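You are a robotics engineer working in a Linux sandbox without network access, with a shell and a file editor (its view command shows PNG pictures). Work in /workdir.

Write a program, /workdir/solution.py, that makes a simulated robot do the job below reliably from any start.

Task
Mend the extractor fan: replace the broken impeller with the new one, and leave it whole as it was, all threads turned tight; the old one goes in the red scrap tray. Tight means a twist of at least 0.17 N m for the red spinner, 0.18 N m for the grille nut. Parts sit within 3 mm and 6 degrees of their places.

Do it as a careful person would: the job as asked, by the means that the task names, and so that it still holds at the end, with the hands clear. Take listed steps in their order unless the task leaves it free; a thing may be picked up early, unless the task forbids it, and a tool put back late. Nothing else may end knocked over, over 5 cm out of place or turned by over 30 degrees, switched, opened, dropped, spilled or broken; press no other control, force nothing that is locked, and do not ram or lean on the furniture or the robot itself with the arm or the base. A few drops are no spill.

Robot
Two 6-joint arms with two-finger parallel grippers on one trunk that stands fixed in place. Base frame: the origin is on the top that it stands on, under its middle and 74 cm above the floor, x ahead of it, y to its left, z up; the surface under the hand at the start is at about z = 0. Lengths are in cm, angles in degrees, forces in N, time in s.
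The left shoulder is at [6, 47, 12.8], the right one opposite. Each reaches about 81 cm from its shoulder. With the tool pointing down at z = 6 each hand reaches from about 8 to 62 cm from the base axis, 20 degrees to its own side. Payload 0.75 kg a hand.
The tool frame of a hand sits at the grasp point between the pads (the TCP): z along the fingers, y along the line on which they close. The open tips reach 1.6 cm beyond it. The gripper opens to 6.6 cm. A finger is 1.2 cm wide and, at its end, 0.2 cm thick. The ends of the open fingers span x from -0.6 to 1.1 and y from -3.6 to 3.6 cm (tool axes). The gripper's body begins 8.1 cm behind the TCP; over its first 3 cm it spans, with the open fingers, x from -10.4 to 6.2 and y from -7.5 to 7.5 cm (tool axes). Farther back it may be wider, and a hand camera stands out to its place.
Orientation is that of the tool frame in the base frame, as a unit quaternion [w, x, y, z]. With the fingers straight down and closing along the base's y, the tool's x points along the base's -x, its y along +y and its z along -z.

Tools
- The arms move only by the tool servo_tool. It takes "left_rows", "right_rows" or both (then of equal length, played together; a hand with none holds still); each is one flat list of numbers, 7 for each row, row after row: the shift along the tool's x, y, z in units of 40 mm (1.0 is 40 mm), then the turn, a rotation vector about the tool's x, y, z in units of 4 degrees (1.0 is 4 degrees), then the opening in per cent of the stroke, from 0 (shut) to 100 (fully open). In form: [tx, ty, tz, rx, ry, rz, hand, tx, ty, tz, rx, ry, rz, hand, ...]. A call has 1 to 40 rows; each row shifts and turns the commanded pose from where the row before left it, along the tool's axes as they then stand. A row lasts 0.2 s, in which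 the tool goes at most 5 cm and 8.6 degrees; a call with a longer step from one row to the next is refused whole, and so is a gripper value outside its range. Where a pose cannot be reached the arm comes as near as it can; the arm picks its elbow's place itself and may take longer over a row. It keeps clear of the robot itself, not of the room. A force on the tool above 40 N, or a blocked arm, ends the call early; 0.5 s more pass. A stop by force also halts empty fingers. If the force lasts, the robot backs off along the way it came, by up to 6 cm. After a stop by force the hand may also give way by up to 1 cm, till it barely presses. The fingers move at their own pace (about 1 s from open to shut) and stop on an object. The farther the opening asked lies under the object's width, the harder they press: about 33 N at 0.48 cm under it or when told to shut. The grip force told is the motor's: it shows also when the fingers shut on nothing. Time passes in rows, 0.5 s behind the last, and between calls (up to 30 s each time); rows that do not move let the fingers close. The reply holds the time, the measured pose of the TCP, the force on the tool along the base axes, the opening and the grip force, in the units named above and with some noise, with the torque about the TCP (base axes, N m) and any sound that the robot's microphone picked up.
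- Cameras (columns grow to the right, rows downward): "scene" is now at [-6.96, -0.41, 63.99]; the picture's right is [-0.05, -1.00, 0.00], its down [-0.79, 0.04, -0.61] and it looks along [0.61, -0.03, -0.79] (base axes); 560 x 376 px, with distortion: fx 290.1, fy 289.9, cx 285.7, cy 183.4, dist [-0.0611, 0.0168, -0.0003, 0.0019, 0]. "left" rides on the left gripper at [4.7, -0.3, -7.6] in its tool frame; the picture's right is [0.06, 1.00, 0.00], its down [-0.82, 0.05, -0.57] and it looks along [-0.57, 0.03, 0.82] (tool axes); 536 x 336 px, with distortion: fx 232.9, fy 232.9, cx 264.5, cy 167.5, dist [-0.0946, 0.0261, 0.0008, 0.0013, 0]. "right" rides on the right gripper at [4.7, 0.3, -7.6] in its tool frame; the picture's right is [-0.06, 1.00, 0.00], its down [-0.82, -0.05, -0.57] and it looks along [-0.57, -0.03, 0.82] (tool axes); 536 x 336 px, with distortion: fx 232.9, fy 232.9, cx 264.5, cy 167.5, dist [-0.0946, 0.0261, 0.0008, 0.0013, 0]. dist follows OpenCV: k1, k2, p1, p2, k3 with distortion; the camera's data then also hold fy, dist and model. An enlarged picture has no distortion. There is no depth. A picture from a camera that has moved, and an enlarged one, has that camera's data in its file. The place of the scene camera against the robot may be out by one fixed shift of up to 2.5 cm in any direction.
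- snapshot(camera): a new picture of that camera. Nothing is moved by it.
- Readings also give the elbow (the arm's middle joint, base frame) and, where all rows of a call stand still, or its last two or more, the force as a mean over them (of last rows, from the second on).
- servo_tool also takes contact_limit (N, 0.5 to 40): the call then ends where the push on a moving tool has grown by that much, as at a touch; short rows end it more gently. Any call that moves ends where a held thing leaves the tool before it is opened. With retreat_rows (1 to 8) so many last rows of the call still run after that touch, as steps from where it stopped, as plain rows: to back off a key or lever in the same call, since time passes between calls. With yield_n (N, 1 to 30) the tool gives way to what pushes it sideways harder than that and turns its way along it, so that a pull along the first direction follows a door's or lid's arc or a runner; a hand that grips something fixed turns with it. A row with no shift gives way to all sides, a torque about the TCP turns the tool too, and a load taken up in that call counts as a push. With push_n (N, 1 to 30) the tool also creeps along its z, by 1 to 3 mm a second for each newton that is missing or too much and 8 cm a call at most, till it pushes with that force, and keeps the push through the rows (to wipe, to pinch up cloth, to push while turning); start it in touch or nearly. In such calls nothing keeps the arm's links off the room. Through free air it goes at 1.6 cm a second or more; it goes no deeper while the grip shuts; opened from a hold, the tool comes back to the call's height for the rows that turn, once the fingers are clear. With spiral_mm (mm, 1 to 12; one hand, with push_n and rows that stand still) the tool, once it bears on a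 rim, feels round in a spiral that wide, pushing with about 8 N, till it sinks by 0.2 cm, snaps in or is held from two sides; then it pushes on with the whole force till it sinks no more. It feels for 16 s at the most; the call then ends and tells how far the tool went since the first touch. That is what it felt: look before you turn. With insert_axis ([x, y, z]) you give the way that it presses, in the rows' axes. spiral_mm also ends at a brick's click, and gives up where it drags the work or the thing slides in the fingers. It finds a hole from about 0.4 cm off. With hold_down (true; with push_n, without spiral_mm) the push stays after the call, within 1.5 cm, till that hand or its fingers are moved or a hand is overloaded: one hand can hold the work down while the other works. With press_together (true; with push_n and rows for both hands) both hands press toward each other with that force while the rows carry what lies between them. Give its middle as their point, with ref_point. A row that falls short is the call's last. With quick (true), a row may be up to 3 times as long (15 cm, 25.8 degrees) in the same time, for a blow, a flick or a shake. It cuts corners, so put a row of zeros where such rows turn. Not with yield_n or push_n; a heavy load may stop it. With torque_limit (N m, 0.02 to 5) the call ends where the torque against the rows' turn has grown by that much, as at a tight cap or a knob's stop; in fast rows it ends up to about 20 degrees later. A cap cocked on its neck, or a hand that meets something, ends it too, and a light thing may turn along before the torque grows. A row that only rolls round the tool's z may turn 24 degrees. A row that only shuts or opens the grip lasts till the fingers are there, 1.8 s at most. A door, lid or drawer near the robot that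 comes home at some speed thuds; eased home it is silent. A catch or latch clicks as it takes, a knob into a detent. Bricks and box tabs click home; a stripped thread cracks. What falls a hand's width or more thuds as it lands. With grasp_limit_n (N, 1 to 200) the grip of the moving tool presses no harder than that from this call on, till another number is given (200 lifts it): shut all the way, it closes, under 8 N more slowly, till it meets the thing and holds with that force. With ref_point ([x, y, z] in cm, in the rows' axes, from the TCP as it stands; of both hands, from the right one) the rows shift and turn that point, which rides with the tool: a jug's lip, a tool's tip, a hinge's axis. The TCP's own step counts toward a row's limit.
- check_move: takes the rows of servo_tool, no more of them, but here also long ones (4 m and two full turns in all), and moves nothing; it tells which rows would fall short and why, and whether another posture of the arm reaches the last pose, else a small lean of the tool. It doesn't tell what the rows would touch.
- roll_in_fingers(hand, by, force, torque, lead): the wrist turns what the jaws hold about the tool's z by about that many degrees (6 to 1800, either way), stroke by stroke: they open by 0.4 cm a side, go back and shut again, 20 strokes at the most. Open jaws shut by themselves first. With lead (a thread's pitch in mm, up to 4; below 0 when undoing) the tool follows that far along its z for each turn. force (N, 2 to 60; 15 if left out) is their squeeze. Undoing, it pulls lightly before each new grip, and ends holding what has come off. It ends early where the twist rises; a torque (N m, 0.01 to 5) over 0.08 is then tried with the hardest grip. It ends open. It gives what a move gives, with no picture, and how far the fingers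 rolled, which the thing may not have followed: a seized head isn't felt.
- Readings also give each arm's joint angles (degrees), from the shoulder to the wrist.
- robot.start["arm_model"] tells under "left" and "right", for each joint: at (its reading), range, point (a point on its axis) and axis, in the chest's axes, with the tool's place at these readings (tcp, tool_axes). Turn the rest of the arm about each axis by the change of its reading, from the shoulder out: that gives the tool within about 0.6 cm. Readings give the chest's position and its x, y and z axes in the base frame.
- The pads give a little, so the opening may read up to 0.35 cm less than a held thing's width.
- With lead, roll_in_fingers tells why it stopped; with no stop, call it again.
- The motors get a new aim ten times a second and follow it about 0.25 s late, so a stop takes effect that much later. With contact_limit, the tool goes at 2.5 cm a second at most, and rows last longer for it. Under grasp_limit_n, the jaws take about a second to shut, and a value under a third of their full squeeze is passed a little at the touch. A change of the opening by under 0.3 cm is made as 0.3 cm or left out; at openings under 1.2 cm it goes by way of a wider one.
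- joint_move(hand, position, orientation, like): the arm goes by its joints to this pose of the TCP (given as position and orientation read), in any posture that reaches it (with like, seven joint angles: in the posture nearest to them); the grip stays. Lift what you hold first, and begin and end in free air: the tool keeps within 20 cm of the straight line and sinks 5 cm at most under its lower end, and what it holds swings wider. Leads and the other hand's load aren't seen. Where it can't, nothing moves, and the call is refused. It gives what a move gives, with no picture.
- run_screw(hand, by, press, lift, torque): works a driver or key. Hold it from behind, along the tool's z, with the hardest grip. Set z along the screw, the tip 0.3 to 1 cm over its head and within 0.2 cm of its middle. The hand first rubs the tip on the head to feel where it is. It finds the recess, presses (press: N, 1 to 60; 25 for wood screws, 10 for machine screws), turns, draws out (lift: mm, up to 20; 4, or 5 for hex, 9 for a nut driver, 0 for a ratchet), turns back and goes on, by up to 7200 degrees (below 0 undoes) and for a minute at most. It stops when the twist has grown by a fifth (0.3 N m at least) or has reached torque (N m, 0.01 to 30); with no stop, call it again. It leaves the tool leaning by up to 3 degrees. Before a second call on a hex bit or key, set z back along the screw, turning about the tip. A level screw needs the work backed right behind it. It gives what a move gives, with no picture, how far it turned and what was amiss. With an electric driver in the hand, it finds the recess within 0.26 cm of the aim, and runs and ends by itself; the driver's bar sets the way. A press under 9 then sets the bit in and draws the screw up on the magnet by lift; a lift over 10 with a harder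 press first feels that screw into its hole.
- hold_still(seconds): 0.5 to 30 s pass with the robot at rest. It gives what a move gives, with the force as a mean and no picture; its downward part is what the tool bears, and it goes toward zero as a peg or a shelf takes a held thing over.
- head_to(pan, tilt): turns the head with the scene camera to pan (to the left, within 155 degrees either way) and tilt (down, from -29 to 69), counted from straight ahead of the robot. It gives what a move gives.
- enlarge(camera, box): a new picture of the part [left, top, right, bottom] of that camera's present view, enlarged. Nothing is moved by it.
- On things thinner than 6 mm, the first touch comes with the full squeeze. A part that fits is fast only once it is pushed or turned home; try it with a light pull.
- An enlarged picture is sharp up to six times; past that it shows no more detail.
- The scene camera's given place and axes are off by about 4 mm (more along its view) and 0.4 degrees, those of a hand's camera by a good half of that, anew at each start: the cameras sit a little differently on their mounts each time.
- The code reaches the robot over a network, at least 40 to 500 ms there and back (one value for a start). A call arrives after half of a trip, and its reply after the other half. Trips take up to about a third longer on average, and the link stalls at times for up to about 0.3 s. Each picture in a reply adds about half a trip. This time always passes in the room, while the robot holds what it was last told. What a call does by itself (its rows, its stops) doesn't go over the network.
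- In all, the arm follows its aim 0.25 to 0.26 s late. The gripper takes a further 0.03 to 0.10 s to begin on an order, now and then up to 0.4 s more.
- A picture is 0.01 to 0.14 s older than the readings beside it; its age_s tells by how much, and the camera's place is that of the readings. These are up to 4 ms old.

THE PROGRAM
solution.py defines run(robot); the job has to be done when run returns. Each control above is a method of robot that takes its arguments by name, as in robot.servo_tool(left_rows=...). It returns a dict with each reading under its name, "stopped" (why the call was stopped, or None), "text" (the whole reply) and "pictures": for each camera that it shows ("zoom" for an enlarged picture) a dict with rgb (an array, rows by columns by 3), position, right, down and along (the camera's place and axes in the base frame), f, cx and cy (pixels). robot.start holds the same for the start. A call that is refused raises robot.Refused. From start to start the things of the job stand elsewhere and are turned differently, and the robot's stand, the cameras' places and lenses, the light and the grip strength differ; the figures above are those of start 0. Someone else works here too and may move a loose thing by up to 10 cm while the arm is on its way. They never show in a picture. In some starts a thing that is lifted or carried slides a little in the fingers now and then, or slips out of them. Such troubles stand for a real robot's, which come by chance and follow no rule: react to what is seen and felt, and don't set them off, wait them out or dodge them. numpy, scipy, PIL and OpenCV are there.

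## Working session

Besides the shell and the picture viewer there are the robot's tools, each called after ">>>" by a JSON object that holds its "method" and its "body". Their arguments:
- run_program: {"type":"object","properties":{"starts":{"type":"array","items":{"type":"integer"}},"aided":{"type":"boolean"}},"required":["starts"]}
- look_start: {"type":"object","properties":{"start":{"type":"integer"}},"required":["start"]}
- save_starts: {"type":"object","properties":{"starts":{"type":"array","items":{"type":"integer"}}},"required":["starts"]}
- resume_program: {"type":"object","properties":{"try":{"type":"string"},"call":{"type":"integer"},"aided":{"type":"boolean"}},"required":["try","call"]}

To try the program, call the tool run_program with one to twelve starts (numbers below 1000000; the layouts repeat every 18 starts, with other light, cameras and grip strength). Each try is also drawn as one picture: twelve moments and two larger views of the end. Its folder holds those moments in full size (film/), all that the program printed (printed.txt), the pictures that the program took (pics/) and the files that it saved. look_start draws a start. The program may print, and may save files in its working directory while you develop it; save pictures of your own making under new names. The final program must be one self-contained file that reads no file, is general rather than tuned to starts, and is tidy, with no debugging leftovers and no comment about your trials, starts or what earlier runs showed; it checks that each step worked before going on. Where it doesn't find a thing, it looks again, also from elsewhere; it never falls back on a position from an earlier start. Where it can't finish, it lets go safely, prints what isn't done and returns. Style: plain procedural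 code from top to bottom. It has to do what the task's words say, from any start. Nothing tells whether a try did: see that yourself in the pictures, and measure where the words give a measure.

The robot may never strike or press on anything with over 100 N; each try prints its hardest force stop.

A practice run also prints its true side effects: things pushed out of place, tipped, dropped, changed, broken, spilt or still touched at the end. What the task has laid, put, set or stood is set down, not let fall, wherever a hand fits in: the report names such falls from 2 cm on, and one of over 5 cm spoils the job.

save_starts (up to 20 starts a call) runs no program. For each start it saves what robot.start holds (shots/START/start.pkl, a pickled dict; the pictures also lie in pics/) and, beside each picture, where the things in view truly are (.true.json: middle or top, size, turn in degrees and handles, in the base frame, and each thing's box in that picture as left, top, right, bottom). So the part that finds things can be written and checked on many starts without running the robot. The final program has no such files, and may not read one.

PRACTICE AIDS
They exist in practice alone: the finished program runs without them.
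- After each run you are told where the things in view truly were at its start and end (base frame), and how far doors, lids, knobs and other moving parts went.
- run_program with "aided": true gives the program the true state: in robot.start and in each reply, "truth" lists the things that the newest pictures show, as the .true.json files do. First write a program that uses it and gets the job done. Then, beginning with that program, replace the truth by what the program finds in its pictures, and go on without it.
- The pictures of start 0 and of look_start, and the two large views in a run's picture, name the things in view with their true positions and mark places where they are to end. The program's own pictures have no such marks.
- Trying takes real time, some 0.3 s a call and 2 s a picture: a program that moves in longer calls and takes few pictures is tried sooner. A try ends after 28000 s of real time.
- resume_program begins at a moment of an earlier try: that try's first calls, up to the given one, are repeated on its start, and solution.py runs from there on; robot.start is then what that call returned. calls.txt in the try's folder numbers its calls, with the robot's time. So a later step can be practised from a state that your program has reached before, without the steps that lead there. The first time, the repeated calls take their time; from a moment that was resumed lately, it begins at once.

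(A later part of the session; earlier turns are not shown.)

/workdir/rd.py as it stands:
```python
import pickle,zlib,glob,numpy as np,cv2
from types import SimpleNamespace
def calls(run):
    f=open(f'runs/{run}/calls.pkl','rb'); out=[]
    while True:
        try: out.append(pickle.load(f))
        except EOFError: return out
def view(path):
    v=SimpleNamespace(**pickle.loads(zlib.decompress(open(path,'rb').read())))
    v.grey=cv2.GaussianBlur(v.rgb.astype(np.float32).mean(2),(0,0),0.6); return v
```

>>> {"method": "run_program", "body": {"starts": [111,112,113,114,116,117,118,119,121,123,124,125], "aided": true}}

```text
start 111: the program ran to its end; ended at 1591 s after 930 calls; force stops 0; side effects: none; picture: runs/023_start111/film.png
truly, at the start (base frame, cm): extractor fan housing middle [27.8, 15.5, 5.8], turned -52.0 degrees; new impeller middle [25.0, -12.3, 2.0], turned -87.0 degrees; dust filter middle [27.8, 15.5, 8.2], turned -52.0 degrees; fan grille middle [27.8, 15.5, 9.2], turned -52.0 degrees; grille nut middle [23.8, 20.5, 10.3], turned -52.0 degrees; grille nut middle [31.8, 10.5, 10.3], turned -52.0 degrees; red scrap tray top [30.8, -27.4, 1.1], turned -91.0 degrees; grey work board middle [25.2, -0.3, 0.8], turned -91.0 degrees; leaflet middle [52.5, 12.5, 13.3], turned -90.0 degrees; red scrap tray middle [30.8, -27.4, 1.8], turned -91.0 degrees; orange t-shirt middle [33.3, 53.4, 3.8], its own corners (two of the hem, then the upper outer ends) [[27.4, 52.8, 0.5], [31.7, 53.2, 0.5], [36.5, 43.3, 0.5], [28.8, 60.9, 0.7]], the middle of its top edge [42.1, 52.3, 0.5], 21% lying open; white laundry tray middle [33.0, 52.5, 2.3], turned -90.0 degrees; purple towel middle [54.9, 48.8, 2.2], its own corners [[57.3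, 59.2, 0.3], [50.3, 45.5, 0.3], [52.7, 34.6, 0.3], [63.5, 57.3, 0.3]], 23% lying open
truly, at the end (base frame, cm): extractor fan housing middle [28.1, 15.5, 5.8], turned 96.0 degrees; dust filter middle [28.1, 15.1, 8.6], turned 96.0 degrees; fan grille middle [28.2, 15.5, 9.5], turned 96.0 degrees; grille nut middle [7.6, 27.0, 0.7], turned -55.0 degrees; grille nut middle [31.4, -0.7, 1.4], turned 148.0 degrees; broken impeller middle [30.3, -27.6, 2.4], turned 68.0 degrees; red scrap tray top [30.8, -27.4, 1.1], turned -91.0 degrees; red scrap tray middle [30.8, -27.4, 1.8], turned -91.0 degrees; orange t-shirt middle [33.3, 53.4, 3.8], its own corners (two of the hem, then the upper outer ends) [[27.4, 52.8, 0.5], [31.7, 53.2, 0.5], [36.5, 43.3, 0.5], [28.8, 60.9, 0.7]], the middle of its top edge [42.1, 52.3, 0.5], 21% lying open; white laundry tray middle [33.0, 52.5, 2.3], turned -90.0 degrees; leaflet middle [52.5, 12.5, 13.3], turned -90.0 degrees; grey work board middle [25.1, -0.4, 0.8], turned -91.0 degrees; purple towel middle [54.9, 48.8, 2.2], its own corners [[57.3, 59.2, 0.3], [50.3, 45.5, 0.3], [52.7, 34.6, 0.3], [63.5, 57.3, 0.3]], 23% lying open
Mishap: the grille nut could not be brought to its place
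Mishap: the grille nut could not be brought to its place
Mishap: the grille nut could not be brought to its place
 last):
  File "solution.py", line 1721, in dev_run
    persist(globals()[name], thing); S.k += 1; checkpoint('%02d' % S.k)
    ~~~~~~~^^^^^^^^^^^^^^^^^^^^^^^^
  File "solution.py", line 1600, in persist
    raise Trouble(trouble)
<run_path>.Trouble: the grille nut could not be brought to its place

start 112: the program ran to its end; ended at 209 s after 160 calls; force stops 0; side effects: none; picture: runs/023_start112/film.png
truly, at the start (base frame, cm): extractor fan housing middle [35.6, 6.5, 5.8], turned -131.0 degrees; new impeller middle [33.4, -15.5, 2.0], turned 99.0 degrees; dust filter middle [35.6, 6.5, 8.2], turned -131.0 degrees; fan grille middle [35.6, 6.5, 9.2], turned -131.0 degrees; grille nut middle [39.7, 11.3, 10.3], turned -131.0 degrees; grille nut middle [31.4, 1.6, 10.3], turned -131.0 degrees; red scrap tray top [38.5, -28.8, 1.1], turned -90.0 degrees; grey work board middle [32.5, -1.8, 0.8], turned -90.0 degrees; red scrap tray middle [38.5, -28.8, 1.8], turned -90.0 degrees; leaflet middle [57.5, 7.5, 13.3], turned -90.0 degrees; orange t-shirt middle [38.3, 48.4, 3.8], its own corners (two of the hem, then the upper outer ends) [[32.4, 47.8, 0.5], [36.7, 48.2, 0.5], [41.5, 38.3, 0.5], [33.8, 55.9, 0.7]], the middle of its top edge [47.1, 47.3, 0.5], 21% lying open; white laundry tray middle [38.0, 47.5, 2.3], turned -90.0 degrees
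truly, at the end (base frame, cm): extractor fan housing middle [35.6, 6.5, 5.8], turned -131.0 degrees; new impeller middle [33.4, -15.5, 2.0], turned 99.0 degrees; dust filter middle [35.6, 6.5, 8.2], turned -131.0 degrees; fan grille middle [35.6, 6.5, 9.2], turned -131.0 degrees; grille nut middle [39.7, 11.3, 10.3], turned -131.0 degrees; grille nut middle [31.4, 1.6, 10.3], turned -131.0 degrees; red scrap tray top [38.5, -28.8, 1.1], turned -90.0 degrees; red scrap tray middle [38.5, -28.8, 1.8], turned -90.0 degrees; orange t-shirt middle [38.3, 48.4, 3.8], its own corners (two of the hem, then the upper outer ends) [[32.4, 47.8, 0.5], [36.7, 48.2, 0.5], [41.5, 38.3, 0.5], [33.8, 55.9, 0.7]], the middle of its top edge [47.1, 47.3, 0.5], 21% lying open; white laundry tray middle [38.0, 47.5, 2.3], turned -90.0 degrees; grey work board middle [32.5, -1.8, 0.8], turned -90.0 degrees; purple towel middle [59.9, 43.8, 2.2], its own corners [[62.3, 54.2, 0.3], [55.3, 40.5, 0.3], [57.7, 29.6, 0.3], [68.5, 52.3, 0.3]], 23% lying open
Mishap: the fan cannot be turned
Mishap: the fan cannot be turned
Mishap: the fan cannot be turned
ceback (most recent call last):
  File "solution.py", line 1721, in dev_run
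    persist(globals()[name], thing); S.k += 1; checkpoint('%02d' % S.k)
    ~~~~~~~^^^^^^^^^^^^^^^^^^^^^^^^
  File "solution.py", line 1600, in persist
    raise Trouble(trouble)
<run_path>.Trouble: the fan cannot be turned

start 113: the program ran to its end; ended at 2053 s after 1271 calls; force stops 0; side effects: none; picture: runs/023_start113/film.png
truly, at the start (base frame, cm): extractor fan housing middle [29.9, 16.2, 5.8], turned -84.0 degrees; new impeller middle [31.0, -6.2, 2.0], turned -148.0 degrees; dust filter middle [29.9, 16.2, 8.2], turned -84.0 degrees; fan grille middle [29.9, 16.2, 9.2], turned -84.0 degrees; grille nut middle [29.2, 22.6, 10.3], turned -84.0 degrees; grille nut middle [30.5, 9.8, 10.3], turned -84.0 degrees; red scrap tray top [33.5, -23.8, 1.1], turned -90.0 degrees; leaflet middle [52.5, 12.5, 13.3], turned -90.0 degrees; grey work board middle [27.5, 3.2, 0.8], turned -90.0 degrees; red scrap tray middle [33.5, -23.8, 1.8], turned -90.0 degrees; orange t-shirt middle [33.3, 53.4, 3.8], its own corners (two of the hem, then the upper outer ends) [[27.3, 52.9, 0.5], [31.7, 53.2, 0.5], [36.5, 43.3, 0.5], [28.8, 60.9, 0.7]], the middle of its top edge [42.1, 52.3, 0.5], 21% lying open; white laundry tray middle [33.0, 52.5, 2.3], turned -90.0 degrees
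truly, at the end (base frame, cm): extractor fan housing middle [29.9, 16.3, 5.8], turned -84.0 degrees; dust filter middle [29.8, 16.2, 8.2], turned -83.0 degrees; fan grille middle [29.8, 16.3, 9.2], turned -84.0 degrees; grille nut middle [29.2, 22.6, 10.3], turned -166.0 degrees; grille nut middle [30.6, 9.9, 10.3], turned -166.0 degrees; broken impeller middle [33.7, -24.1, 2.4], turned 38.0 degrees; red scrap tray top [33.5, -23.8, 1.1], turned -90.0 degrees; red scrap tray middle [33.5, -23.8, 1.8], turned -90.0 degrees; orange t-shirt middle [33.3, 53.4, 3.8], its own corners (two of the hem, then the upper outer ends) [[27.3, 52.9, 0.5], [31.7, 53.2, 0.5], [36.5, 43.3, 0.5], [28.8, 60.9, 0.7]], the middle of its top edge [42.1, 52.3, 0.5], 21% lying open; white laundry tray middle [33.0, 52.5, 2.3], turned -90.0 degrees; grey work board middle [27.5, 3.2, 0.8], turned -90.0 degrees; leaflet middle [52.5, 12.5, 13.3], turned -90.0 degrees; purple towel middle [54.9, 48.8, 2.2], its own corners [[57.3, 59.2, 0.3], [50.3, 45.5, 0.3], [52.7, 34.6, 0.3], [63.5, 57.3, 0.3]], 23% lying open
FINISHED 2053.1 real 3367

start 114: the program ran to its end; ended at 1999 s after 1322 calls; force stops 0; side effects: none; picture: runs/023_start114/film.png
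truly, at the start (base frame, cm): extractor fan housing middle [29.4, 8.7, 5.8], turned -127.0 degrees; new impeller middle [33.4, -10.2, 2.0], turned -61.0 degrees; dust filter middle [29.4, 8.7, 8.2], turned -127.0 degrees; fan grille middle [29.4, 8.7, 9.2], turned -127.0 degrees; grille nut middle [33.3, 13.8, 10.3], turned -127.0 degrees; grille nut middle [25.5, 3.6, 10.3], turned -127.0 degrees; red scrap tray top [33.5, -23.8, 1.1], turned -90.0 degrees; leaflet middle [52.5, 12.5, 13.3], turned -90.0 degrees; red scrap tray middle [33.5, -23.8, 1.8], turned -90.0 degrees; grey work board middle [27.5, 3.2, 0.8], turned -90.0 degrees; orange t-shirt middle [33.3, 53.4, 3.8], its own corners (two of the hem, then the upper outer ends) [[27.4, 52.8, 0.5], [31.7, 53.2, 0.5], [36.5, 43.3, 0.5], [28.8, 60.9, 0.7]], the middle of its top edge [42.1, 52.3, 0.5], 21% lying open; white laundry tray middle [33.0, 52.5, 2.3], turned -90.0 degrees
truly, at the end (base frame, cm): extractor fan housing middle [29.9, 8.9, 5.8], turned -127.0 degrees; dust filter middle [30.0, 9.0, 8.2], turned -125.0 degrees; fan grille middle [29.9, 9.0, 9.2], turned -127.0 degrees; grille nut middle [33.8, 14.1, 10.3], turned 136.0 degrees; grille nut middle [26.1, 3.8, 10.3], turned 156.0 degrees; broken impeller middle [33.3, -23.3, 2.4], turned -51.0 degrees; red scrap tray top [33.5, -23.7, 1.1], turned -90.0 degrees; red scrap tray middle [33.5, -23.7, 1.8], turned -90.0 degrees; orange t-shirt middle [33.3, 53.4, 3.8], its own corners (two of the hem, then the upper outer ends) [[27.4, 52.8, 0.5], [31.7, 53.2, 0.5], [36.5, 43.3, 0.5], [28.8, 60.9, 0.7]], the middle of its top edge [42.1, 52.3, 0.5], 21% lying open; white laundry tray middle [33.0, 52.5, 2.3], turned -90.0 degrees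; grey work board middle [27.5, 3.3, 0.8], turned -90.0 degrees; leaflet middle [52.5, 12.5, 13.3], turned -90.0 degrees; purple towel middle [54.9, 48.8, 2.2], its own corners [[57.3, 59.2, 0.3], [50.3, 45.5, 0.3], [52.7, 34.6, 0.3], [63.5, 57.3, 0.3]], 23% lying open
FINISHED 1999.2 real 3317

start 116: the program ran to its end; ended at 2214 s after 1387 calls; force stops 0; side effects: none; picture: runs/023_start116/film.png
truly, at the start (base frame, cm): extractor fan housing middle [31.1, 4.9, 5.8], turned -78.0 degrees; new impeller middle [23.0, -12.9, 2.0], turned -90.0 degrees; dust filter middle [31.1, 4.9, 8.2], turned -78.0 degrees; fan grille middle [31.1, 4.9, 9.2], turned -78.0 degrees; grille nut middle [29.8, 11.1, 10.3], turned -78.0 degrees; grille nut middle [32.4, -1.4, 10.3], turned -78.0 degrees; red scrap tray top [33.5, -23.8, 1.1], turned -90.0 degrees; leaflet middle [52.5, 12.5, 13.3], turned -90.0 degrees; red scrap tray middle [33.5, -23.8, 1.8], turned -90.0 degrees; grey work board middle [27.5, 3.2, 0.8], turned -90.0 degrees
truly, at the end (base frame, cm): extractor fan housing middle [30.7, 4.8, 5.8], turned -78.0 degrees; dust filter middle [30.8, 4.8, 8.2], turned -77.0 degrees; fan grille middle [30.7, 4.8, 9.2], turned -79.0 degrees; grille nut middle [29.3, 11.0, 10.3], turned -164.0 degrees; grille nut middle [32.0, -1.5, 10.3], turned 152.0 degrees; broken impeller middle [32.9, -23.9, 2.4], turned 46.0 degrees; red scrap tray top [33.4, -23.8, 1.1], turned -90.0 degrees; red scrap tray middle [33.4, -23.8, 1.8], turned -90.0 degrees; orange t-shirt middle [33.3, 53.4, 3.8], its own corners (two of the hem, then the upper outer ends) [[27.4, 52.8, 0.5], [31.7, 53.2, 0.5], [36.5, 43.3, 0.5], [28.8, 60.9, 0.7]],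 the middle of its top edge [42.1, 52.3, 0.5], 21% lying open; white laundry tray middle [33.0, 52.5, 2.3], turned -90.0 degrees; grey work board middle [27.4, 3.2, 0.8], turned -90.0 degrees; leaflet middle [52.5, 12.5, 13.3], turned -90.0 degrees; purple towel middle [54.9, 48.8, 2.2], its own corners [[57.3, 59.2, 0.3], [50.3, 45.5, 0.3], [52.7, 34.6, 0.3], [63.5, 57.3, 0.3]], 23% lying open
FINISHED 2213.4 real 3630

start 117: the program ran to its end; ended at 2073 s after 1293 calls; force stops 0; side effects: none; picture: runs/023_start117/film.png
truly, at the start (base frame, cm): extractor fan housing middle [20.4, 3.3, 5.8], turned -132.0 degrees; new impeller middle [23.0, -12.9, 2.0], turned -90.0 degrees; dust filter middle [20.4, 3.3, 8.2], turned -132.0 degrees; fan grille middle [20.4, 3.3, 9.2], turned -132.0 degrees; grille nut middle [24.8, 8.0, 10.3], turned -132.0 degrees; grille nut middle [16.1, -1.4, 10.3], turned -132.0 degrees; red scrap tray top [33.5, -23.8, 1.1], turned -90.0 degrees; leaflet middle [52.5, 12.5, 13.3], turned -90.0 degrees; grey work board middle [27.5, 3.2, 0.8], turned -90.0 degrees; red scrap tray middle [33.5, -23.8, 1.8], turned -90.0 degrees
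truly, at the end (base frame, cm): extractor fan housing middle [21.1, 3.5, 5.8], turned -132.0 degrees; dust filter middle [21.2, 3.4, 8.2], turned -131.0 degrees; fan grille middle [21.1, 3.7, 9.2], turned -132.0 degrees; grille nut middle [25.4, 8.3, 10.3], turned 111.0 degrees; grille nut middle [16.9, -1.3, 10.3], turned 151.0 degrees; broken impeller middle [33.8, -23.6, 2.4], turned 71.0 degrees; red scrap tray top [33.4, -23.8, 1.1], turned -90.0 degrees; red scrap tray middle [33.4, -23.8, 1.8], turned -90.0 degrees; orange t-shirt middle [33.3, 53.4, 3.8], its own corners (two of the hem, then the upper outer ends) [[27.4, 52.8, 0.5], [31.7, 53.2, 0.5], [36.5, 43.3, 0.5], [28.8, 60.9, 0.7]], the middle of its top edge [42.1, 52.3, 0.5], 21% lying open; white laundry tray middle [33.0, 52.5, 2.3], turned -90.0 degrees; grey work board middle [27.4, 3.2, 0.8], turned -90.0 degrees; leaflet middle [52.5, 12.5, 13.3], turned -90.0 degrees; purple towel middle [54.9, 48.8, 2.2], its own corners [[57.3, 59.2, 0.3], [50.3, 45.5, 0.3], [52.7, 34.6, 0.3], [63.5, 57.3, 0.3]], 23% lying open
FINISHED 2072.3 real 3472

start 118: the program ran to its end; ended at 1743 s after 977 calls; force stops 0; side effects: none; picture: runs/023_start118/film.png
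truly, at the start (base frame, cm): extractor fan housing middle [28.8, 8.1, 5.8], turned -79.0 degrees; new impeller middle [33.1, -9.9, 2.0], turned -5.0 degrees; dust filter middle [28.8, 8.1, 8.2], turned -79.0 degrees; fan grille middle [28.8, 8.1, 9.2], turned -79.0 degrees; grille nut middle [27.6, 14.4, 10.3], turned -79.0 degrees; grille nut middle [30.0, 1.8, 10.3], turned -79.0 degrees; red scrap tray top [33.5, -23.8, 1.1], turned -90.0 degrees; leaflet middle [52.5, 12.5, 13.3], turned -90.0 degrees; grey work board middle [27.5, 3.2, 0.8], turned -90.0 degrees; red scrap tray middle [33.5, -23.8, 1.8], turned -90.0 degrees; orange t-shirt middle [33.3, 53.4, 3.8], its own corners (two of the hem, then the upper outer ends) [[27.4, 52.8, 0.5], [31.7, 53.2, 0.5], [36.5, 43.3, 0.5], [28.8, 60.9, 0.7]], the middle of its top edge [42.1, 52.3, 0.5], 21% lying open
truly, at the end (base frame, cm): extractor fan housing middle [28.8, 8.1, 5.8], turned 93.0 degrees; dust filter middle [28.9, 8.0, 8.2], turned 98.0 degrees; fan grille middle [28.8, 8.0, 9.2], turned 92.0 degrees; grille nut middle [9.6, 27.9, 0.7], turned -55.0 degrees; grille nut middle [4.2, 28.0, 0.7], turned 111.0 degrees; broken impeller middle [34.1, -23.2, 2.4], turned 72.0 degrees; red scrap tray top [33.5, -23.8, 1.1], turned -90.0 degrees; red scrap tray middle [33.5, -23.8, 1.8], turned -90.0 degrees; orange t-shirt middle [33.3, 53.4, 3.8], its own corners (two of the hem, then the upper outer ends) [[27.4, 52.8, 0.5], [31.7, 53.2, 0.5], [36.5, 43.3, 0.5], [28.8, 60.9, 0.7]], the middle of its top edge [42.1, 52.3, 0.5], 21% lying open; white laundry tray middle [33.0, 52.5, 2.3], turned -90.0 degrees; grey work board middle [27.5, 3.2, 0.8], turned -90.0 degrees; leaflet middle [52.5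, 12.5, 13.3], turned -90.0 degrees; purple towel middle [54.9, 48.8, 2.2], its own corners [[57.3, 59.2, 0.3], [50.3, 45.5, 0.3], [52.7, 34.6, 0.3], [63.5, 57.3, 0.3]], 23% lying open
Mishap: the grille nut could not be brought to its place
Mishap: the grille nut could not be brought to its place
Mishap: the grille nut could not be brought to its place
 last):
  File "solution.py", line 1721, in dev_run
    persist(globals()[name], thing); S.k += 1; checkpoint('%02d' % S.k)
    ~~~~~~~^^^^^^^^^^^^^^^^^^^^^^^^
  File "solution.py", line 1600, in persist
    raise Trouble(trouble)
<run_path>.Trouble: the grille nut could not be brought to its place

start 119: the program ran to its end; ended at 1777 s after 1080 calls; force stops 0; side effects: none; picture: runs/023_start119/film.png
truly, at the start (base frame, cm): extractor fan housing middle [29.7, 4.9, 5.8], turned -70.0 degrees; new impeller middle [23.0, -12.9, 2.0], turned -90.0 degrees; dust filter middle [29.7, 4.9, 8.2], turned -70.0 degrees; fan grille middle [29.7, 4.9, 9.2], turned -70.0 degrees; grille nut middle [27.5, 10.9, 10.3], turned -70.0 degrees; grille nut middle [32.0, -1.1, 10.3], turned -70.0 degrees; red scrap tray top [33.5, -23.8, 1.1], turned -90.0 degrees; red scrap tray middle [33.5, -23.8, 1.8], turned -90.0 degrees; leaflet middle [53.2, 12.4, 13.3], turned -89.0 degrees; grey work board middle [27.5, 3.2, 0.8], turned -90.0 degrees; orange t-shirt middle [33.3, 53.4, 3.8], its own corners (two of the hem, then the upper outer ends) [[27.4, 52.8, 0.5], [31.7, 53.2, 0.5], [36.5, 43.3, 0.5], [28.8, 60.9, 0.7]], the middle of its top edge [42.1, 52.3, 0.5], 21% lying open; white laundry tray middle [33.0, 52.5, 2.3], turned -90.0 degrees
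truly, at the end (base frame, cm): extractor fan housing middle [29.9, 4.9, 5.8], turned 100.0 degrees; new impeller middle [29.9, 4.8, 4.2], turned -68.0 degrees; dust filter middle [27.0, 26.7, 1.7], turned 179.0 degrees; fan grille middle [2.9, 15.8, 2.0], turned 90.0 degrees; red spinner middle [29.9, 4.9, 6.2], turned -88.0 degrees; grille nut middle [9.4, 27.3, 0.7], turned -39.0 degrees; grille nut middle [3.8, 27.7, 0.7], turned 125.0 degrees; broken impeller middle [33.6, -23.3, 2.4], turned 45.0 degrees; red scrap tray top [33.5, -23.8, 1.1], turned -90.0 degrees; red scrap tray middle [33.5, -23.8, 1.8], turned -90.0 degrees; orange t-shirt middle [33.3, 53.4, 3.8], its own corners (two of the hem, then the upper outer ends) [[27.4, 52.8, 0.5], [31.7, 53.2, 0.5], [36.5, 43.3, 0.5], [28.8, 60.9, 0.7]], the middle of its top edge [42.1, 52.3, 0.5], 21% lying open; white laundry tray middle [33.0, 52.5, 2.3], turned -90.0 degrees; grey work board middle [27.5, 3.2, 0.8], turned -90.0 degrees; leaflet middle [53.2, 12.4, 13.3], turned -89.0 degrees; purple towel middle [54.9, 48.8, 2.2], its own corners [[57.3, 59.2, 0.3], [50.3, 45.5, 0.3], [52.7, 34.6, 0.3], [63.5, 57.3, 0.3]], 23% lying open
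Mishap: the broken impeller is not to be found
Mishap: the filter could not be brought to its place
Mishap: the filter could not be brought to its place
Mishap: the filter could not be brought to its place
call last):
  File "solution.py", line 1721, in dev_run
    persist(globals()[name], thing); S.k += 1; checkpoint('%02d' % S.k)
    ~~~~~~~^^^^^^^^^^^^^^^^^^^^^^^^
  File "solution.py", line 1600, in persist
    raise Trouble(trouble)
<run_path>.Trouble: the filter could not be brought to its place

start 121: the program ran to its end; ended at 2304 s after 1272 calls; force stops 0; side effects: none; picture: runs/023_start121/film.png
truly, at the start (base frame, cm): extractor fan housing middle [21.5, 3.1, 5.8], turned -46.0 degrees; new impeller middle [21.8, -13.8, 2.0], turned -90.0 degrees; dust filter middle [21.5, 3.1, 8.2], turned -46.0 degrees; fan grille middle [21.5, 3.1, 9.2], turned -46.0 degrees; grille nut middle [17.1, 7.7, 10.3], turned -46.0 degrees; grille nut middle [26.0, -1.5, 10.3], turned -46.0 degrees; red scrap tray top [32.2, -24.8, 1.1], turned -90.0 degrees; leaflet middle [53.1, 11.8, 13.3], turned -92.0 degrees; red scrap tray middle [32.2, -24.8, 1.8], turned -90.0 degrees; grey work board middle [26.4, 2.2, 0.8], turned -90.0 degrees
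truly, at the end (base frame, cm): extractor fan housing middle [21.4, 3.3, 5.8], turned -46.0 degrees; dust filter middle [21.5, 3.4, 8.2], turned -45.0 degrees; fan grille middle [21.5, 3.2, 9.2], turned -47.0 degrees; grille nut middle [17.0, 7.9, 10.3], turned 172.0 degrees; grille nut middle [25.9, -1.3, 10.3], turned -142.0 degrees; broken impeller middle [32.3, -24.7, 2.4], turned 71.0 degrees; red scrap tray top [32.1, -24.9, 1.1], turned -91.0 degrees; red scrap tray middle [32.1, -24.9, 1.8], turned -91.0 degrees; orange t-shirt middle [33.3, 53.4, 3.8], its own corners (two of the hem, then the upper outer ends) [[27.4, 52.8, 0.5], [31.7, 53.2, 0.5], [36.5, 43.3, 0.5], [28.8, 60.9, 0.7]], the middle of its top edge [42.1, 52.3, 0.5], 21% lying open; white laundry tray middle [33.0, 52.5, 2.3], turned -90.0 degrees; grey work board middle [26.4, 2.2, 0.8], turned -91.0 degrees; leaflet middle [53.1, 11.8, 13.3], turned -92.0 degrees; purple towel middle [54.9, 48.8, 2.2], its own corners [[57.3, 59.2, 0.3], [50.3, 45.5, 0.3], [52.7, 34.6, 0.3], [63.5, 57.3, 0.3]], 23% lying open
FINISHED 2303.9 real 3787

start 123: the program ran to its end; ended at 2296 s after 1510 calls; force stops 0; side effects: none; picture: runs/023_start123/film.png
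truly, at the start (base frame, cm): extractor fan housing middle [22.2, 6.4, 5.8], turned -110.0 degrees; new impeller middle [22.5, -13.4, 2.0], turned -89.0 degrees; dust filter middle [22.2, 6.4, 8.2], turned -110.0 degrees; fan grille middle [22.2, 6.4, 9.2], turned -110.0 degrees; grille nut middle [24.4, 12.4, 10.3], turned -110.0 degrees; grille nut middle [19.9, 0.4, 10.3], turned -110.0 degrees; red scrap tray top [33.1, -24.2, 1.1], turned -89.0 degrees; leaflet middle [52.5, 12.5, 13.3], turned -90.0 degrees; grey work board middle [26.8, 2.7, 0.8], turned -89.0 degrees; red scrap tray middle [33.1, -24.2, 1.8], turned -89.0 degrees; orange t-shirt middle [33.3, 53.4, 3.8], its own corners (two of the hem, then the upper outer ends) [[27.4, 52.8, 0.5], [31.7, 53.2, 0.5], [36.5, 43.3, 0.5], [28.8, 60.9, 0.7]], the middle of its top edge [42.1, 52.3, 0.5], 21% lying open; white laundry tray middle [33.0, 52.5, 2.3], turned -90.0 degrees
truly, at the end (base frame, cm): extractor fan housing middle [22.8, 7.1, 5.8], turned -109.0 degrees; dust filter middle [22.9, 7.1, 8.2], turned -108.0 degrees; fan grille middle [22.8, 7.0, 9.2], turned -110.0 degrees; grille nut middle [24.9, 13.2, 10.3], turned 173.0 degrees; grille nut middle [20.8, 1.1, 10.3], turned 151.0 degrees; broken impeller middle [32.6, -24.2, 2.4], turned -47.0 degrees; red scrap tray top [33.1, -24.3, 1.1], turned -89.0 degrees; red scrap tray middle [33.1, -24.3, 1.8], turned -89.0 degrees; orange t-shirt middle [33.3, 53.4, 3.8], its own corners (two of the hem, then the upper outer ends) [[27.4, 52.8, 0.5], [31.7, 53.2, 0.5], [36.5, 43.3, 0.5], [28.8, 60.9, 0.7]], the middle of its top edge [42.1, 52.3, 0.5], 21% lying open; white laundry tray middle [33.0, 52.5, 2.3], turned -90.0 degrees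; grey work board middle [26.8, 2.7, 0.8], turned -89.0 degrees; leaflet middle [52.5, 12.5, 13.3], turned -90.0 degrees; purple towel middle [54.9, 48.8, 2.2], its own corners [[57.3, 59.2, 0.3], [50.3, 45.5, 0.3], [52.7, 34.6, 0.3], [63.5, 57.3, 0.3]], 23% lying open
Mishap: the fan cannot be turned
FINISHED 2295.3 real 3695

start 124: the program ran to its end; ended at 2228 s after 1244 calls; force stops 0; side effects: none; picture: runs/023_start124/film.png
truly, at the start (base frame, cm): extractor fan housing middle [30.1, 17.7, 5.8], turned -103.0 degrees; new impeller middle [20.3, -7.7, 2.0], turned -140.0 degrees; dust filter middle [30.1, 17.7, 8.2], turned -103.0 degrees; fan grille middle [30.1, 17.7, 9.2], turned -103.0 degrees; grille nut middle [31.6, 23.9, 10.3], turned -103.0 degrees; grille nut middle [28.6, 11.5, 10.3], turned -103.0 degrees; red scrap tray top [33.5, -23.8, 1.1], turned -90.0 degrees; grey work board middle [27.5, 3.2, 0.8], turned -90.0 degrees; orange t-shirt middle [33.3, 53.4, 3.8], its own corners (two of the hem, then the upper outer ends) [[27.4, 52.8, 0.5], [31.7, 53.2, 0.5], [36.5, 43.3, 0.5], [28.8, 60.9, 0.7]], the middle of its top edge [42.1, 52.3, 0.5], 21% lying open; white laundry tray middle [33.0, 52.5, 2.3], turned -90.0 degrees; purple towel middle [54.9, 48.8, 2.2], its own corners [[57.3, 59.2, 0.3], [50.3, 45.5, 0.3], [52.7, 34.6, 0.3], [63.5, 57.3, 0.3]], 23% lying open; red scrap tray middle [33.5, -23.8, 1.8], turned -90.0 degrees; leaflet middle [52.5, 12.5, 13.3], turned -90.0 degrees
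truly, at the end (base frame, cm): extractor fan housing middle [30.3, 18.2, 5.8], turned -103.0 degrees; dust filter middle [30.2, 18.2, 8.2], turned -101.0 degrees; fan grille middle [30.2, 18.3, 9.2], turned -103.0 degrees; grille nut middle [31.7, 24.4, 10.3], turned 76.0 degrees; grille nut middle [28.8, 11.9, 10.3], turned -175.0 degrees; broken impeller middle [34.1, -23.2, 2.4], turned 70.0 degrees; red scrap tray top [33.5, -23.9, 1.1], turned -90.0 degrees; red scrap tray middle [33.5, -23.9, 1.8], turned -90.0 degrees; orange t-shirt middle [33.3, 53.4, 3.8], its own corners (two of the hem, then the upper outer ends) [[27.4, 52.8, 0.5], [31.7, 53.2, 0.5], [36.5, 43.3, 0.5], [28.8, 60.9, 0.7]], the middle of its top edge [42.1, 52.3, 0.5], 21% lying open; white laundry tray middle [33.0, 52.5, 2.3], turned -90.0 degrees; grey work board middle [27.5, 3.1, 0.8], turned -90.0 degrees; leaflet middle [52.5, 12.5, 13.3], turned -90.0 degrees; purple towel middle [54.9, 48.8, 2.2], its own corners [[57.3, 59.2, 0.3], [50.3, 45.5, 0.3], [52.7, 34.6, 0.3], [63.5, 57.3, 0.3]], 23% lying open
FINISHED 2227.8 real 3612

start 125: the program ran to its end; ended at 2340 s after 1297 calls; force stops 0; side effects: none; picture: runs/023_start125/film.png
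truly, at the start (base frame, cm): extractor fan housing middle [29.1, 11.6, 5.8], turned -72.0 degrees; new impeller middle [27.7, -6.6, 2.0], turned 79.0 degrees; dust filter middle [29.1, 11.6, 8.2], turned -72.0 degrees; fan grille middle [29.1, 11.6, 9.2], turned -72.0 degrees; grille nut middle [27.1, 17.7, 10.3], turned -72.0 degrees; grille nut middle [31.1, 5.6, 10.3], turned -72.0 degrees; red scrap tray top [30.6, -24.5, 1.1], turned -92.0 degrees; grey work board middle [25.6, 2.7, 0.8], turned -92.0 degrees; leaflet middle [52.5, 12.5, 13.3], turned -90.0 degrees; red scrap tray middle [30.6, -24.5, 1.8], turned -92.0 degrees; orange t-shirt middle [33.3, 53.4, 3.8], its own corners (two of the hem, then the upper outer ends) [[27.4, 52.8, 0.5], [31.7, 53.2, 0.5], [36.5, 43.3, 0.5], [28.8, 60.9, 0.7]], the middle of its top edge [42.1, 52.3, 0.5], 21% lying open; white laundry tray middle [33.0, 52.5, 2.3], turned -90.0 degrees
truly, at the end (base frame, cm): extractor fan housing middle [28.9, 11.5, 5.8], turned -72.0 degrees; dust filter middle [29.0, 11.5, 8.2], turned -72.0 degrees; fan grille middle [28.8, 11.4, 9.2], turned -72.0 degrees; grille nut middle [26.9, 17.5, 10.3], turned 133.0 degrees; grille nut middle [30.8, 5.4, 10.3], turned -147.0 degrees; broken impeller middle [30.8, -24.3, 2.4], turned 39.0 degrees; red scrap tray top [30.5, -24.5, 1.1], turned -92.0 degrees; red scrap tray middle [30.5, -24.5, 1.8], turned -92.0 degrees; orange t-shirt middle [33.3, 53.4, 3.8], its own corners (two of the hem, then the upper outer ends) [[27.4, 52.8, 0.5], [31.7, 53.2, 0.5], [36.5, 43.3, 0.5], [28.8, 60.9, 0.7]], the middle of its top edge [42.1, 52.3, 0.5], 21% lying open; white laundry tray middle [33.0, 52.5, 2.3], turned -90.0 degrees; grey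 work board middle [25.6, 2.7, 0.8], turned -92.0 degrees; leaflet middle [52.5, 12.5, 13.3], turned -90.0 degrees; purple towel middle [54.9, 48.8, 2.2], its own corners [[57.3, 59.2, 0.3], [50.3, 45.5, 0.3], [52.7, 34.6, 0.3], [63.5, 57.3, 0.3]], 23% lying open
FINISHED 2339.9 real 3771
```

```bash
cd /workdir; grep -c DROPPED runs/023_*/log.txt | tr '\n' ' '; echo; python3 st.py 023_start112 0 0 | cut -c1-900 | head -8; echo; python3 st.py 023_start111 8 10 | cut -c1-700 | head -24
```

```text
runs/023_start111/log.txt:0 runs/023_start112/log.txt:0 runs/023_start113/log.txt:0 runs/023_start114/log.txt:0 runs/023_start116/log.txt:0 runs/023_start117/log.txt:0 runs/023_start118/log.txt:0 runs/023_start119/log.txt:0 runs/023_start121/log.txt:1 runs/023_start123/log.txt:0 runs/023_start124/log.txt:0 runs/023_start125/log.txt:0 

34 ===== 0 remove grille nut
 38:REACH_ROUND-FAIL T(35.6,6.5 z7.2 y-131 t0)
 45:REACH_ROUND-FAIL T(35.6,6.5 z7.2 y-131 t0)
 52:REACH_ROUND-FAIL T(35.6,6.5 z7.2 y-131 t0)
 59:REACH_ROUND-FAIL T(35.6,6.5 z7.2 y-131 t0)
 66:REACH_ROUND-FAIL T(35.6,6.5 z7.2 y-131 t0)
 71:LETGO[<run_path>.Trouble: the fan cannot be turned]


693 ===== 8 install filter
 697:spy(2.5,ok -1.14,30.26,0.0) 699:spy(1.5,ok -1.18,30.34,0.02) T(-0.5,30.2 z0.0 y92 t0) 707:unsettled(-0.09,-0.18,0.08) 709:TAKE T(-0.3,30.2 z1.5 y92 t0)
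 714:hold(ok 0.13,0.04,-2.2,0.19,-1.63 gap1.28) 728:hover(-0.03,0.03,-0.1) 731:sink(0.42 d-0.07,0.26 F14.7) 734:MOUNT T(28.1,15.1 z7.2 y96 t5)
 
734 ===== 9 install grille
 738:spy(2.5,ok 1.42,15.27,0.0) 740:spy(1.5,ok 1.39,15.32,-0.01) T(2.1,15.1 z0.0 y91 t0) 749:TAKE T(2.1,14.9 z1.4 y91 t0)
 752:seekS(0.77|0.01,-0.01,-0.03) 754:hold(ok -0.07,0.09,-4.33,-0.07,-0.24 gap1.71) 765:hover(-0.0,-0.05,-0.0) 769:sink(0.49 d0.05,0.15 F10.6) 771:hold(ok -0.1,0.04,-4.34,-0.33,0.39 gap1.71) 782:hover(-0.03,-0.01,0.04) 786:sink(0.44 d-0.02,0.11 F10.0) 789:MOUNT T(28.2,15.5 z7.2 y96 t2)
 
789 ===== 10 install grille nut
 793:spy(2.5,ok 30.73,-0.5,0.7) 796:spy(1.5,NO 30.73,-0.5,0.7) T(31.4,-0.7 z0.7 y148 t0) 796:REACH_ROUND-FAIL T(31.4,-0.7 z0.7 y148 t0)
 796:TAKE-FAIL T(31.4,-0.7 z0.7 y148 t0)
 798:spy(2.5,ok 30.75,-0.5,0.7) 801:spy(1.5,NO 30.75,-0.5,0.7) T(31.4,-0.7 z0.7 y148 t0) 801:REACH_ROUND-FAIL T(31.4,-0.7 z0.7 y148 t0)
 801:TAKE-FAIL T(31.4,-0.7 z0.7 y148 t0)
 803:spy(2.5,ok 30.73,-0.51,0.7) 806:spy(1.5,NO 30.73,-0.51,0.7) T(31.4,-0.7 z0.7 y148 t0) 806:REACH_ROUND-FAIL T(31.4,-0.7 z0.7 y148 t0)
 806:TAKE-FAIL T(31.4,-0.7 z0.7 y148 t0)
 808:spy(2.5,ok 30.74,-0.5,0.7) 811:spy(1.5,NO 30.74,-0.5,0.7) T(31.4,-0.7 z0.7 y148 t0) 811:REACH_ROUND-FAIL T(31.4,-0.7 z0.7 y148 t0)
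 811:TAKE-FAIL T(31.4,-0.7 z0.7 y148 t0)
 813:spy(2.5,ok 30.73,-0.52,0.7) 816:spy(1.5,NO 30.73,-0.52,0.7) T(31.4,-0.7 z0.7 y148 t0) 816:REACH_ROUND-FAIL T(31.4,-0.7 z0.7 y148 t0)
 816:TAKE-FAIL T(31.4,-0.7 z0.7 y148 t0)
 818:spy(2.5,ok 30.74,-0.5,0.7) 821:spy(1.5,NO 30.74,-0.5,0.7) T(31.4,-0.7 z0.7 y148 t0) 821:REACH_ROUND-FAIL T(31.4,-0.7 z0.7 y148 t0)
 821:TAKE-FAIL T(31.4,-0.7 z0.7 y148 t0)
 823:spy(2.5,ok 30.76,-0.5,0.7) 826:spy(1.5,NO 30.76,-0.5,0.7) T(31.4,-0.7 z0.7 y148 t0) 826:REACH_ROUND-FAIL T(31.4,-0.7 z0.7 y148 t0)
 826:TAKE-FAIL T(31.4,-0.7 z0.7 y148 t0)
```

```bash
cd /workdir && sed -n '1,60p' runs/023_start112/log.txt | cut -c1-200 | grep -v settle | head -24; python3 st.py 023_start118 10 10 | cut -c1-500 | head -8; python3 st.py 023_start119 5 8 | cut -c1-600 | head -30
```

```text
15 absorb_fingers [0.21, 0.11, -0.05, 1.16, -0.3, 1.8, 0.04, -0.12, -0.32, -0.06, -0.42, -0.02]
28 absorb_fingers [1.89, 0.66, -0.32, -4.72, -1.19, -1.31, -0.14, 0.19, 0.19, -0.45, -0.3, -0.01]
32 surveyed [5.52, 0.19, 0.0, 0.14, 0.0]
33 surveyed [38.67, -28.77, 0.7, 0.09, 0.0]
34 surveyed [33.69, -15.63, 0.7, 0.0, 0.0]
34 free_spot ('broken impeller', [13.25, 7.25, 0.7, -0.0, 0.0])
34 free_spot ('grille', [11.5, 27.5, 0.7, -0.0, 0.0])
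34 free_spot ('filter', [61.0, 34.25, 0.0, -0.0, 0.0])
34 free_spot ('grille nut', [55.25, 42.0, 0.0, -0.0, 0.0])
34 free_spot ('grille nut', [53.75, 47.5, 0.0, -0.0, 0.0])
34 free_spot ('spinner', [15.5, -1.25, 0.7, -0.0, 0.0])
34 CK 00 53.9 74
34 ===== 0 remove grille nut
36 seek_fan ('left', 36, ([1.0, 0.8], [0.03, -0.01, -0.0, 0.11, -0.13, 0.13], [35.68, 6.24, -40.22]), 'T[hous [35.6, 6.5] z0.7 y-131.0 t0]')
38 seek_fan ('left', 38, ([1.0, 0.8], [0.0, 0.03, -0.01, 0.01, 0.09, -0.11], [35.66, 6.25, -40.33]), 'T[hous [35.6, 6.5] z0.7 y-131.0 t0]')
38 reach_round ('left', 'grille', False, 'T[gril [35.6, 6.5] z7.2 y-131.0 t0]')
43 seek_fan ('left', 43, ([1.0, 0.78], [0.01, 0.02, -0.0, 0.13, -0.17, 0.1], [35.69, 6.27, -40.23]), 'T[hous [35.6, 6.5] z0.7 y-131.0 t0]')
45 seek_fan ('left', 45, ([1.0, 0.79], [-0.0, 0.01, -0.02, 0.06, 0.07, -0.07], [35.66, 6.26, -40.3]), 'T[hous [35.6, 6.5] z0.7 y-131.0 t0]')
45 reach_round ('left', 'grille', False, 'T[gril [35.6, 6.5] z7.2 y-131.0 t0]')
50 seek_fan ('left', 50, ([1.0, 0.79], [0.01, 0.01, -0.0, 0.11, -0.12, 0.05], [35.68, 6.26, -40.25]), 'T[hous [35.6, 6.5] z0.7 y-131.0 t0]')
52 seek_fan ('left', 52, ([1.0, 0.8], [-0.03, 0.03, -0.01, 0.1, -0.02, -0.03], [35.64, 6.27, -40.28]), 'T[hous [35.6, 6.5] z0.7 y-131.0 t0]')
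52 reach_round ('left', 'grille', False, 'T[gril [35.6, 6.5] z7.2 y-131.0 t0]')
57 seek_fan ('left', 57, ([1.0, 0.8], [0.08, -0.01, -0.01, 0.15, -0.19, 0.06], [35.72, 6.25, -40.22]), 'T[hous [35.6, 6.5] z0.7 y-131.0 t0]')
59 seek_fan ('left', 59, ([1.0, 0.8], [-0.02, 0.03, -0.01, 0.1, -0.09, -0.01], [35.67, 6.25, -40.23]), 'T[hous [35.6, 6.5] z0.7 y-131.0 t0]')

818 ===== 10 install grille nut
 840:spy(2.5,ok 4.34,27.6,-0.0) 843:spy(1.5,NO 4.34,27.6,-0.0) T(4.2,28.0 z0.0 y111 t0) 843:REACH_ROUND-FAIL T(4.2,28.0 z0.0 y111 t0)
 843:TAKE-FAIL T(4.2,28.0 z0.0 y111 t0)
 845:spy(2.5,ok 4.37,27.59,0.0) 848:spy(1.5,NO 4.37,27.59,0.0) T(4.2,28.0 z0.0 y111 t0) 848:REACH_ROUND-FAIL T(4.2,28.0 z0.0 y111 t0)
 848:TAKE-FAIL T(4.2,28.0 z0.0 y111 t0)
 850:spy(2.5,ok 4.38,27.6,0.0) 853:spy(1.5,NO 4.38,27.6,0.0) T(4.2,28.0 z0.0 y111 t0) 853:REACH_ROUND-FAIL T(4.2,28.0 z0.0 y111 t0)
 853:TAKE-FAIL T(4.2,28.0 z0.0 y111 t0)

393 ===== 5 scrap broken impeller
 394:spy(14,ok 33.87,-23.05,0.7) 406:TAKE T(30.3,5.2 z7.4 y99 t1)
 409:hold(ok 0.18,0.06,-3.36,0.09,0.09 gap3.04) 414:sink(1.13 d-0.19,-0.18 F2.8) 417:SET_DOWN T(17.5,-4.6 z0.7 y80 t0)
 418:spy(14,ok 33.88,-23.08,0.7) 421:spy(2.5,ok 17.2,-4.14,0.7) 424:spy(1.5,ok 17.21,-4.24,0.75) T(17.5,-4.6 z0.7 y80 t0) 431:TAKE T(17.5,-4.4 z1.9 y79 t1)
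 432:spy(14,NO 33.88,-23.08,0.7) T(33.5,-23.8 z0.7 y-90 t0) 435:hold(ok 0.16,0.04,-3.26,0.13,-0.56 gap2.99) 441:sink(1.37 d0.01,-0.09 F1.7) 444:SET_DOWN T(33.6,-23.9 z1.1 y45 t0)
 446:spy(2.5,ok 34.08,-23.36,0.7) 448:spy(2.5,NO 33.91,-23.01,1.07) T(33.6,-23.9 z1.1 y45 t0) 448:spy(14,NO 33.91,-23.01,1.07) T(33.6,-23.9 z1.1 y45 t0) 450:spy(2.5,NO 33.91,-23.01,1.07) T(33.6,-23.9 z1.1 y45 t0) 450:spy(14,NO 33.91,-23.01,1.07) T(33.6,-23.9 z1.1 y45 t0) 452:spy(2.5,NO 33.91,-23.01,1.07) T(33.6,-23.9 z1.1 y45 t0) 452:spy(14,NO 33.91,-23.01,1.07) T(33.6,-23.9 z1.1 y45 t0) 454:spy(2.5,NO 33.91,-23.01,1.07) T(33.6,-23.9 z1.1 y45 t0) 454:spy(14,NO 33.91,-23.01,1.07) T(33.6,-23.9 z1.1 y45 t0) 459:spy(17,NO 33.91,-23.01,1.07) T(33.6,-23.9 z1.1 y45 t0) 462:spy(17,NO 33.91,-23.01,1.07
 489:spy(14,ok 33.85,-22.4,0.7) 491:spy(2.5,NO 33.91,-23.01,1.07) T(33.6,-23.9 z1.1 y45 t0) 491:spy(14,NO 33.91,-23.01,1.07) T(33.6,-23.9 z1.1 y45 t0) 493:spy(2.5,ok 33.67,-23.07,1.1) 496:spy(1.5,ok 33.65,-23.16,1.27) T(33.6,-23.9 z1.1 y45 t0) 505:TAKE T(33.6,-23.8 z2.8 y45 t0)
 506:spy(14,ok 33.87,-22.33,0.7) 509:hold(ok 0.1,0.03,-3.22,0.16,-0.02 gap3.02) 514:sink(1.36 d0.17,0.2 F2.1) 517:SET_DOWN T(33.6,-23.2 z1.1 y45 t0)
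 519:spy(2.5,ok 34.08,-23.31,0.7) 521:spy(2.5,ok 33.66,-22.42,1.1) 
521 ===== 6 install new impeller
 523:spy(2.5,ok 23.4,-12.36,0.7) 526:spy(1.5,ok 23.43,-12.45,0.72) 534:TAKE
 537:hold(ok 0.09,-0.01,-3.23,-0.31,-0.04 gap2.99) 543:sink(1.15 d-0.09,-0.03 F17.1) 546:SET_DOWN
 551:spy(2.5,ok 18.74,-7.97,0.7) 554:spy(1.5,ok 18.77,-8.01,0.65) 565:TAKE
 568:seekS(0.75|0.15,0.71,-0.1) 571:hold(ok 0.22,0.05,-3.3,0.23,-0.06 gap3.02) 584:hover(-0.05,0.05,-0.04) 596:MOUNT
 
596 ===== 7 install spinner
 598:spy(2.5,ok 25.19,27.32,0.7) 601:spy(1.5,ok 25.15,27.39,0.9) T(25.1,27.0 z0.7 y-40 t0) 615:TAKE T(25.0,27.2 z2.4 y-40 t0)
 618:stud(0.0,0.0) 620:hold(ok 0.12,0.05,-2.01,0.06,0.1 gap2.15) 632:hover(-0.05,0.05,-0.05) 634:sink(0.9 d-0.15,0.15 F13.1) 637:stud(0.0,0.0) 639:hold(ok 0.11,0.05,-1.99,0.22,0.3 gap2.15) 646:hover(0.03,0.01,-0.07) 652:MOUNT T(29.8,4.9 z5.8 y-53 t0)
 666:knob(0.39/0.3) 675:knob(0.33/0.21) 682:knob(0.22/0.13) 689:knob(0.14/0.04) 697:knob(0.19/0.02) 697:RUN_DOWN T(29.8,4.9 z5.5 y9 t0)
 724:knob(0.13/0.02) 763:TW(0.16 idle0.1 gap2.17) 766:knob(0.1/0.02) 783:TW(0.31 idle0.1 gap2.17) 784:TIGHTEN T(29.8,4.9 z5.5 y-88 t0)
 
787 ===== 8 install filter
 791:spy(2.5,ok 34.17,22.04,0.7) 793:spy(1.5,NO 34.17,22.04,0.7) T(27.0,27.0 z0.7 y178 t0) 793:REACH_ROUND-FAIL T(27.0,27.0 z0.7 y178 t0)
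 793:TAKE-FAIL T(27.0,27.0 z0.7 y178 t0)
 797:spy(2.5,NO 34.17,22.04,0.7) T(26.6,27.2 z0.7 y179 t0) 797:spy(14,ok 26.73,27.68,0.7) 799:spy(1.5,ok 26.7,27.56,0.8) T(26.6,27.2 z0.7 y179 t0) 806:sink(1.1 d-0.02,0.05 F5.7) 807:REACH_ROUND-FAIL T(26.7,27.2 z0.7 y179 t0)
 807:TAKE-FAIL T(26.7,27.2 z0.7 y179 t0)
 811:spy(2.5,ok 26.73,27.52,0.7) 813:spy(1.5,ok 26.74,27.5,0.81) T(26.7,27.2 z0.7 y179 t0) 818:sink(1.09 d-0.12,0.07 F1.4) 819:REACH_ROUND-FAIL T(26.6,27.2 z0.7 y179 t0)
 819:TAKE-FAIL T(26.6,27.2 z0.7 y179 t0)
 823:spy(2.5,ok 26.67,27.56,0.7) 825:spy(1.5,ok 26.68,27.51,0.8) T(26.6,27.2 z0.7 y179 t0) 829:sink(1.09 d0.18,-0.12 F3.5) 830:REACH_ROUND-FAIL T(26.6,27.2 z0.7 y179 t0)
```

```bash
cd /workdir && cat > tmp/m.py <<'EOF'
# m.py cols scale run:n ... montage of views from several runs
import sys,glob
from rd import *
from PIL import Image, ImageDraw
cols=int(sys.argv[1]); sc=float(sys.argv[2]); sel=[]
for a in sys.argv[3:]:
    r,n=a.split(':'); r=r if '_' in r else glob.glob(f'runs/*_start{r}')[-1].split('/')[-1] if 0 else (r if '_' in r else sorted(glob.glob(f'runs/*_start{r}'))[-1].split('/')[-1])
    for k in n.split(','): sel+=glob.glob(f'runs/{r}/views/{int(k):04d}_*.pkz')
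w,h=int(560*sc),int(376*sc)
if all('scene' not in f for f in sel): w,h=int(536*sc),int(336*sc)
W=Image.new('RGB',(w*cols,h*((len(sel)+cols-1)//cols)))
for k,f in enumerate(sel):
    im=Image.fromarray(view(f).rgb); im=im.resize((int(im.width*sc),int(im.height*sc)),Image.LANCZOS)
    d=ImageDraw.Draw(im); d.rectangle([0,0,100,11],fill='black'); d.text((2,0),f.split('/')[1].split('start')[1]+' '+f.split('/')[-1][:-4],fill='yellow')
    W.paste(im,((k%cols)*w,(k//cols)*h))
W.save('tmp/a.png')
EOF
cp tmp/m.py m.py; python3 m.py 3 0.8 111:793,795,796 118:840,842,843 119:448,791,813; sed -n '813,819p' runs/023_start119/mycalls.txt | cut -c1-330
```

```text
813 snapshot None {'camera': 'left'}       sight
814 servo_tool 1268.2 {'left_rows': 2} [26.77, 27.02, 5.42] [0.4, 0.5, 2.8] [0.09, 0.04, -0.07] 2.67   follow
815 servo_tool 1269.2 {'left_rows': 2} [26.48, 27.01, 5.2] [-1.5, 4.1, -1.0] [-0.05, -0.05, -0.03] 2.67   follow
816 servo_tool 1271.0 {'left_rows': 6, 'contact_limit': 10} [26.67, 26.85, 4.6] [-0.1, -0.3, 2.2] [0.08, 0.06, 0.02] 2.67   follow
817 servo_tool 1272.8 {'left_rows': 6, 'contact_limit': 10} [26.62, 26.9, 4.17] [0.8, 2.5, 5.3] [0.04, 0.12, -0.1] 2.67   follow
818 servo_tool 1274.5 {'left_rows': 6, 'contact_limit': 10} [26.63, 26.89, 4.18] [-1.3, 0.3, 1.4] [-0.07, -0.05, -0.02] 2.67 stopped in row 5 (left hand): the force on the tool changed by as much as was asked; the commanded pose now lies on the row's line, as far along as the tool got ["stopped in row 5 (left hand): the force on
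819 servo_tool 1276.0 {'left_rows': 5} [26.47, 26.97, 6.1] [0.5, 0.2, -3.9] [-0.06, -0.09, 0.03] 2.67   follow
```

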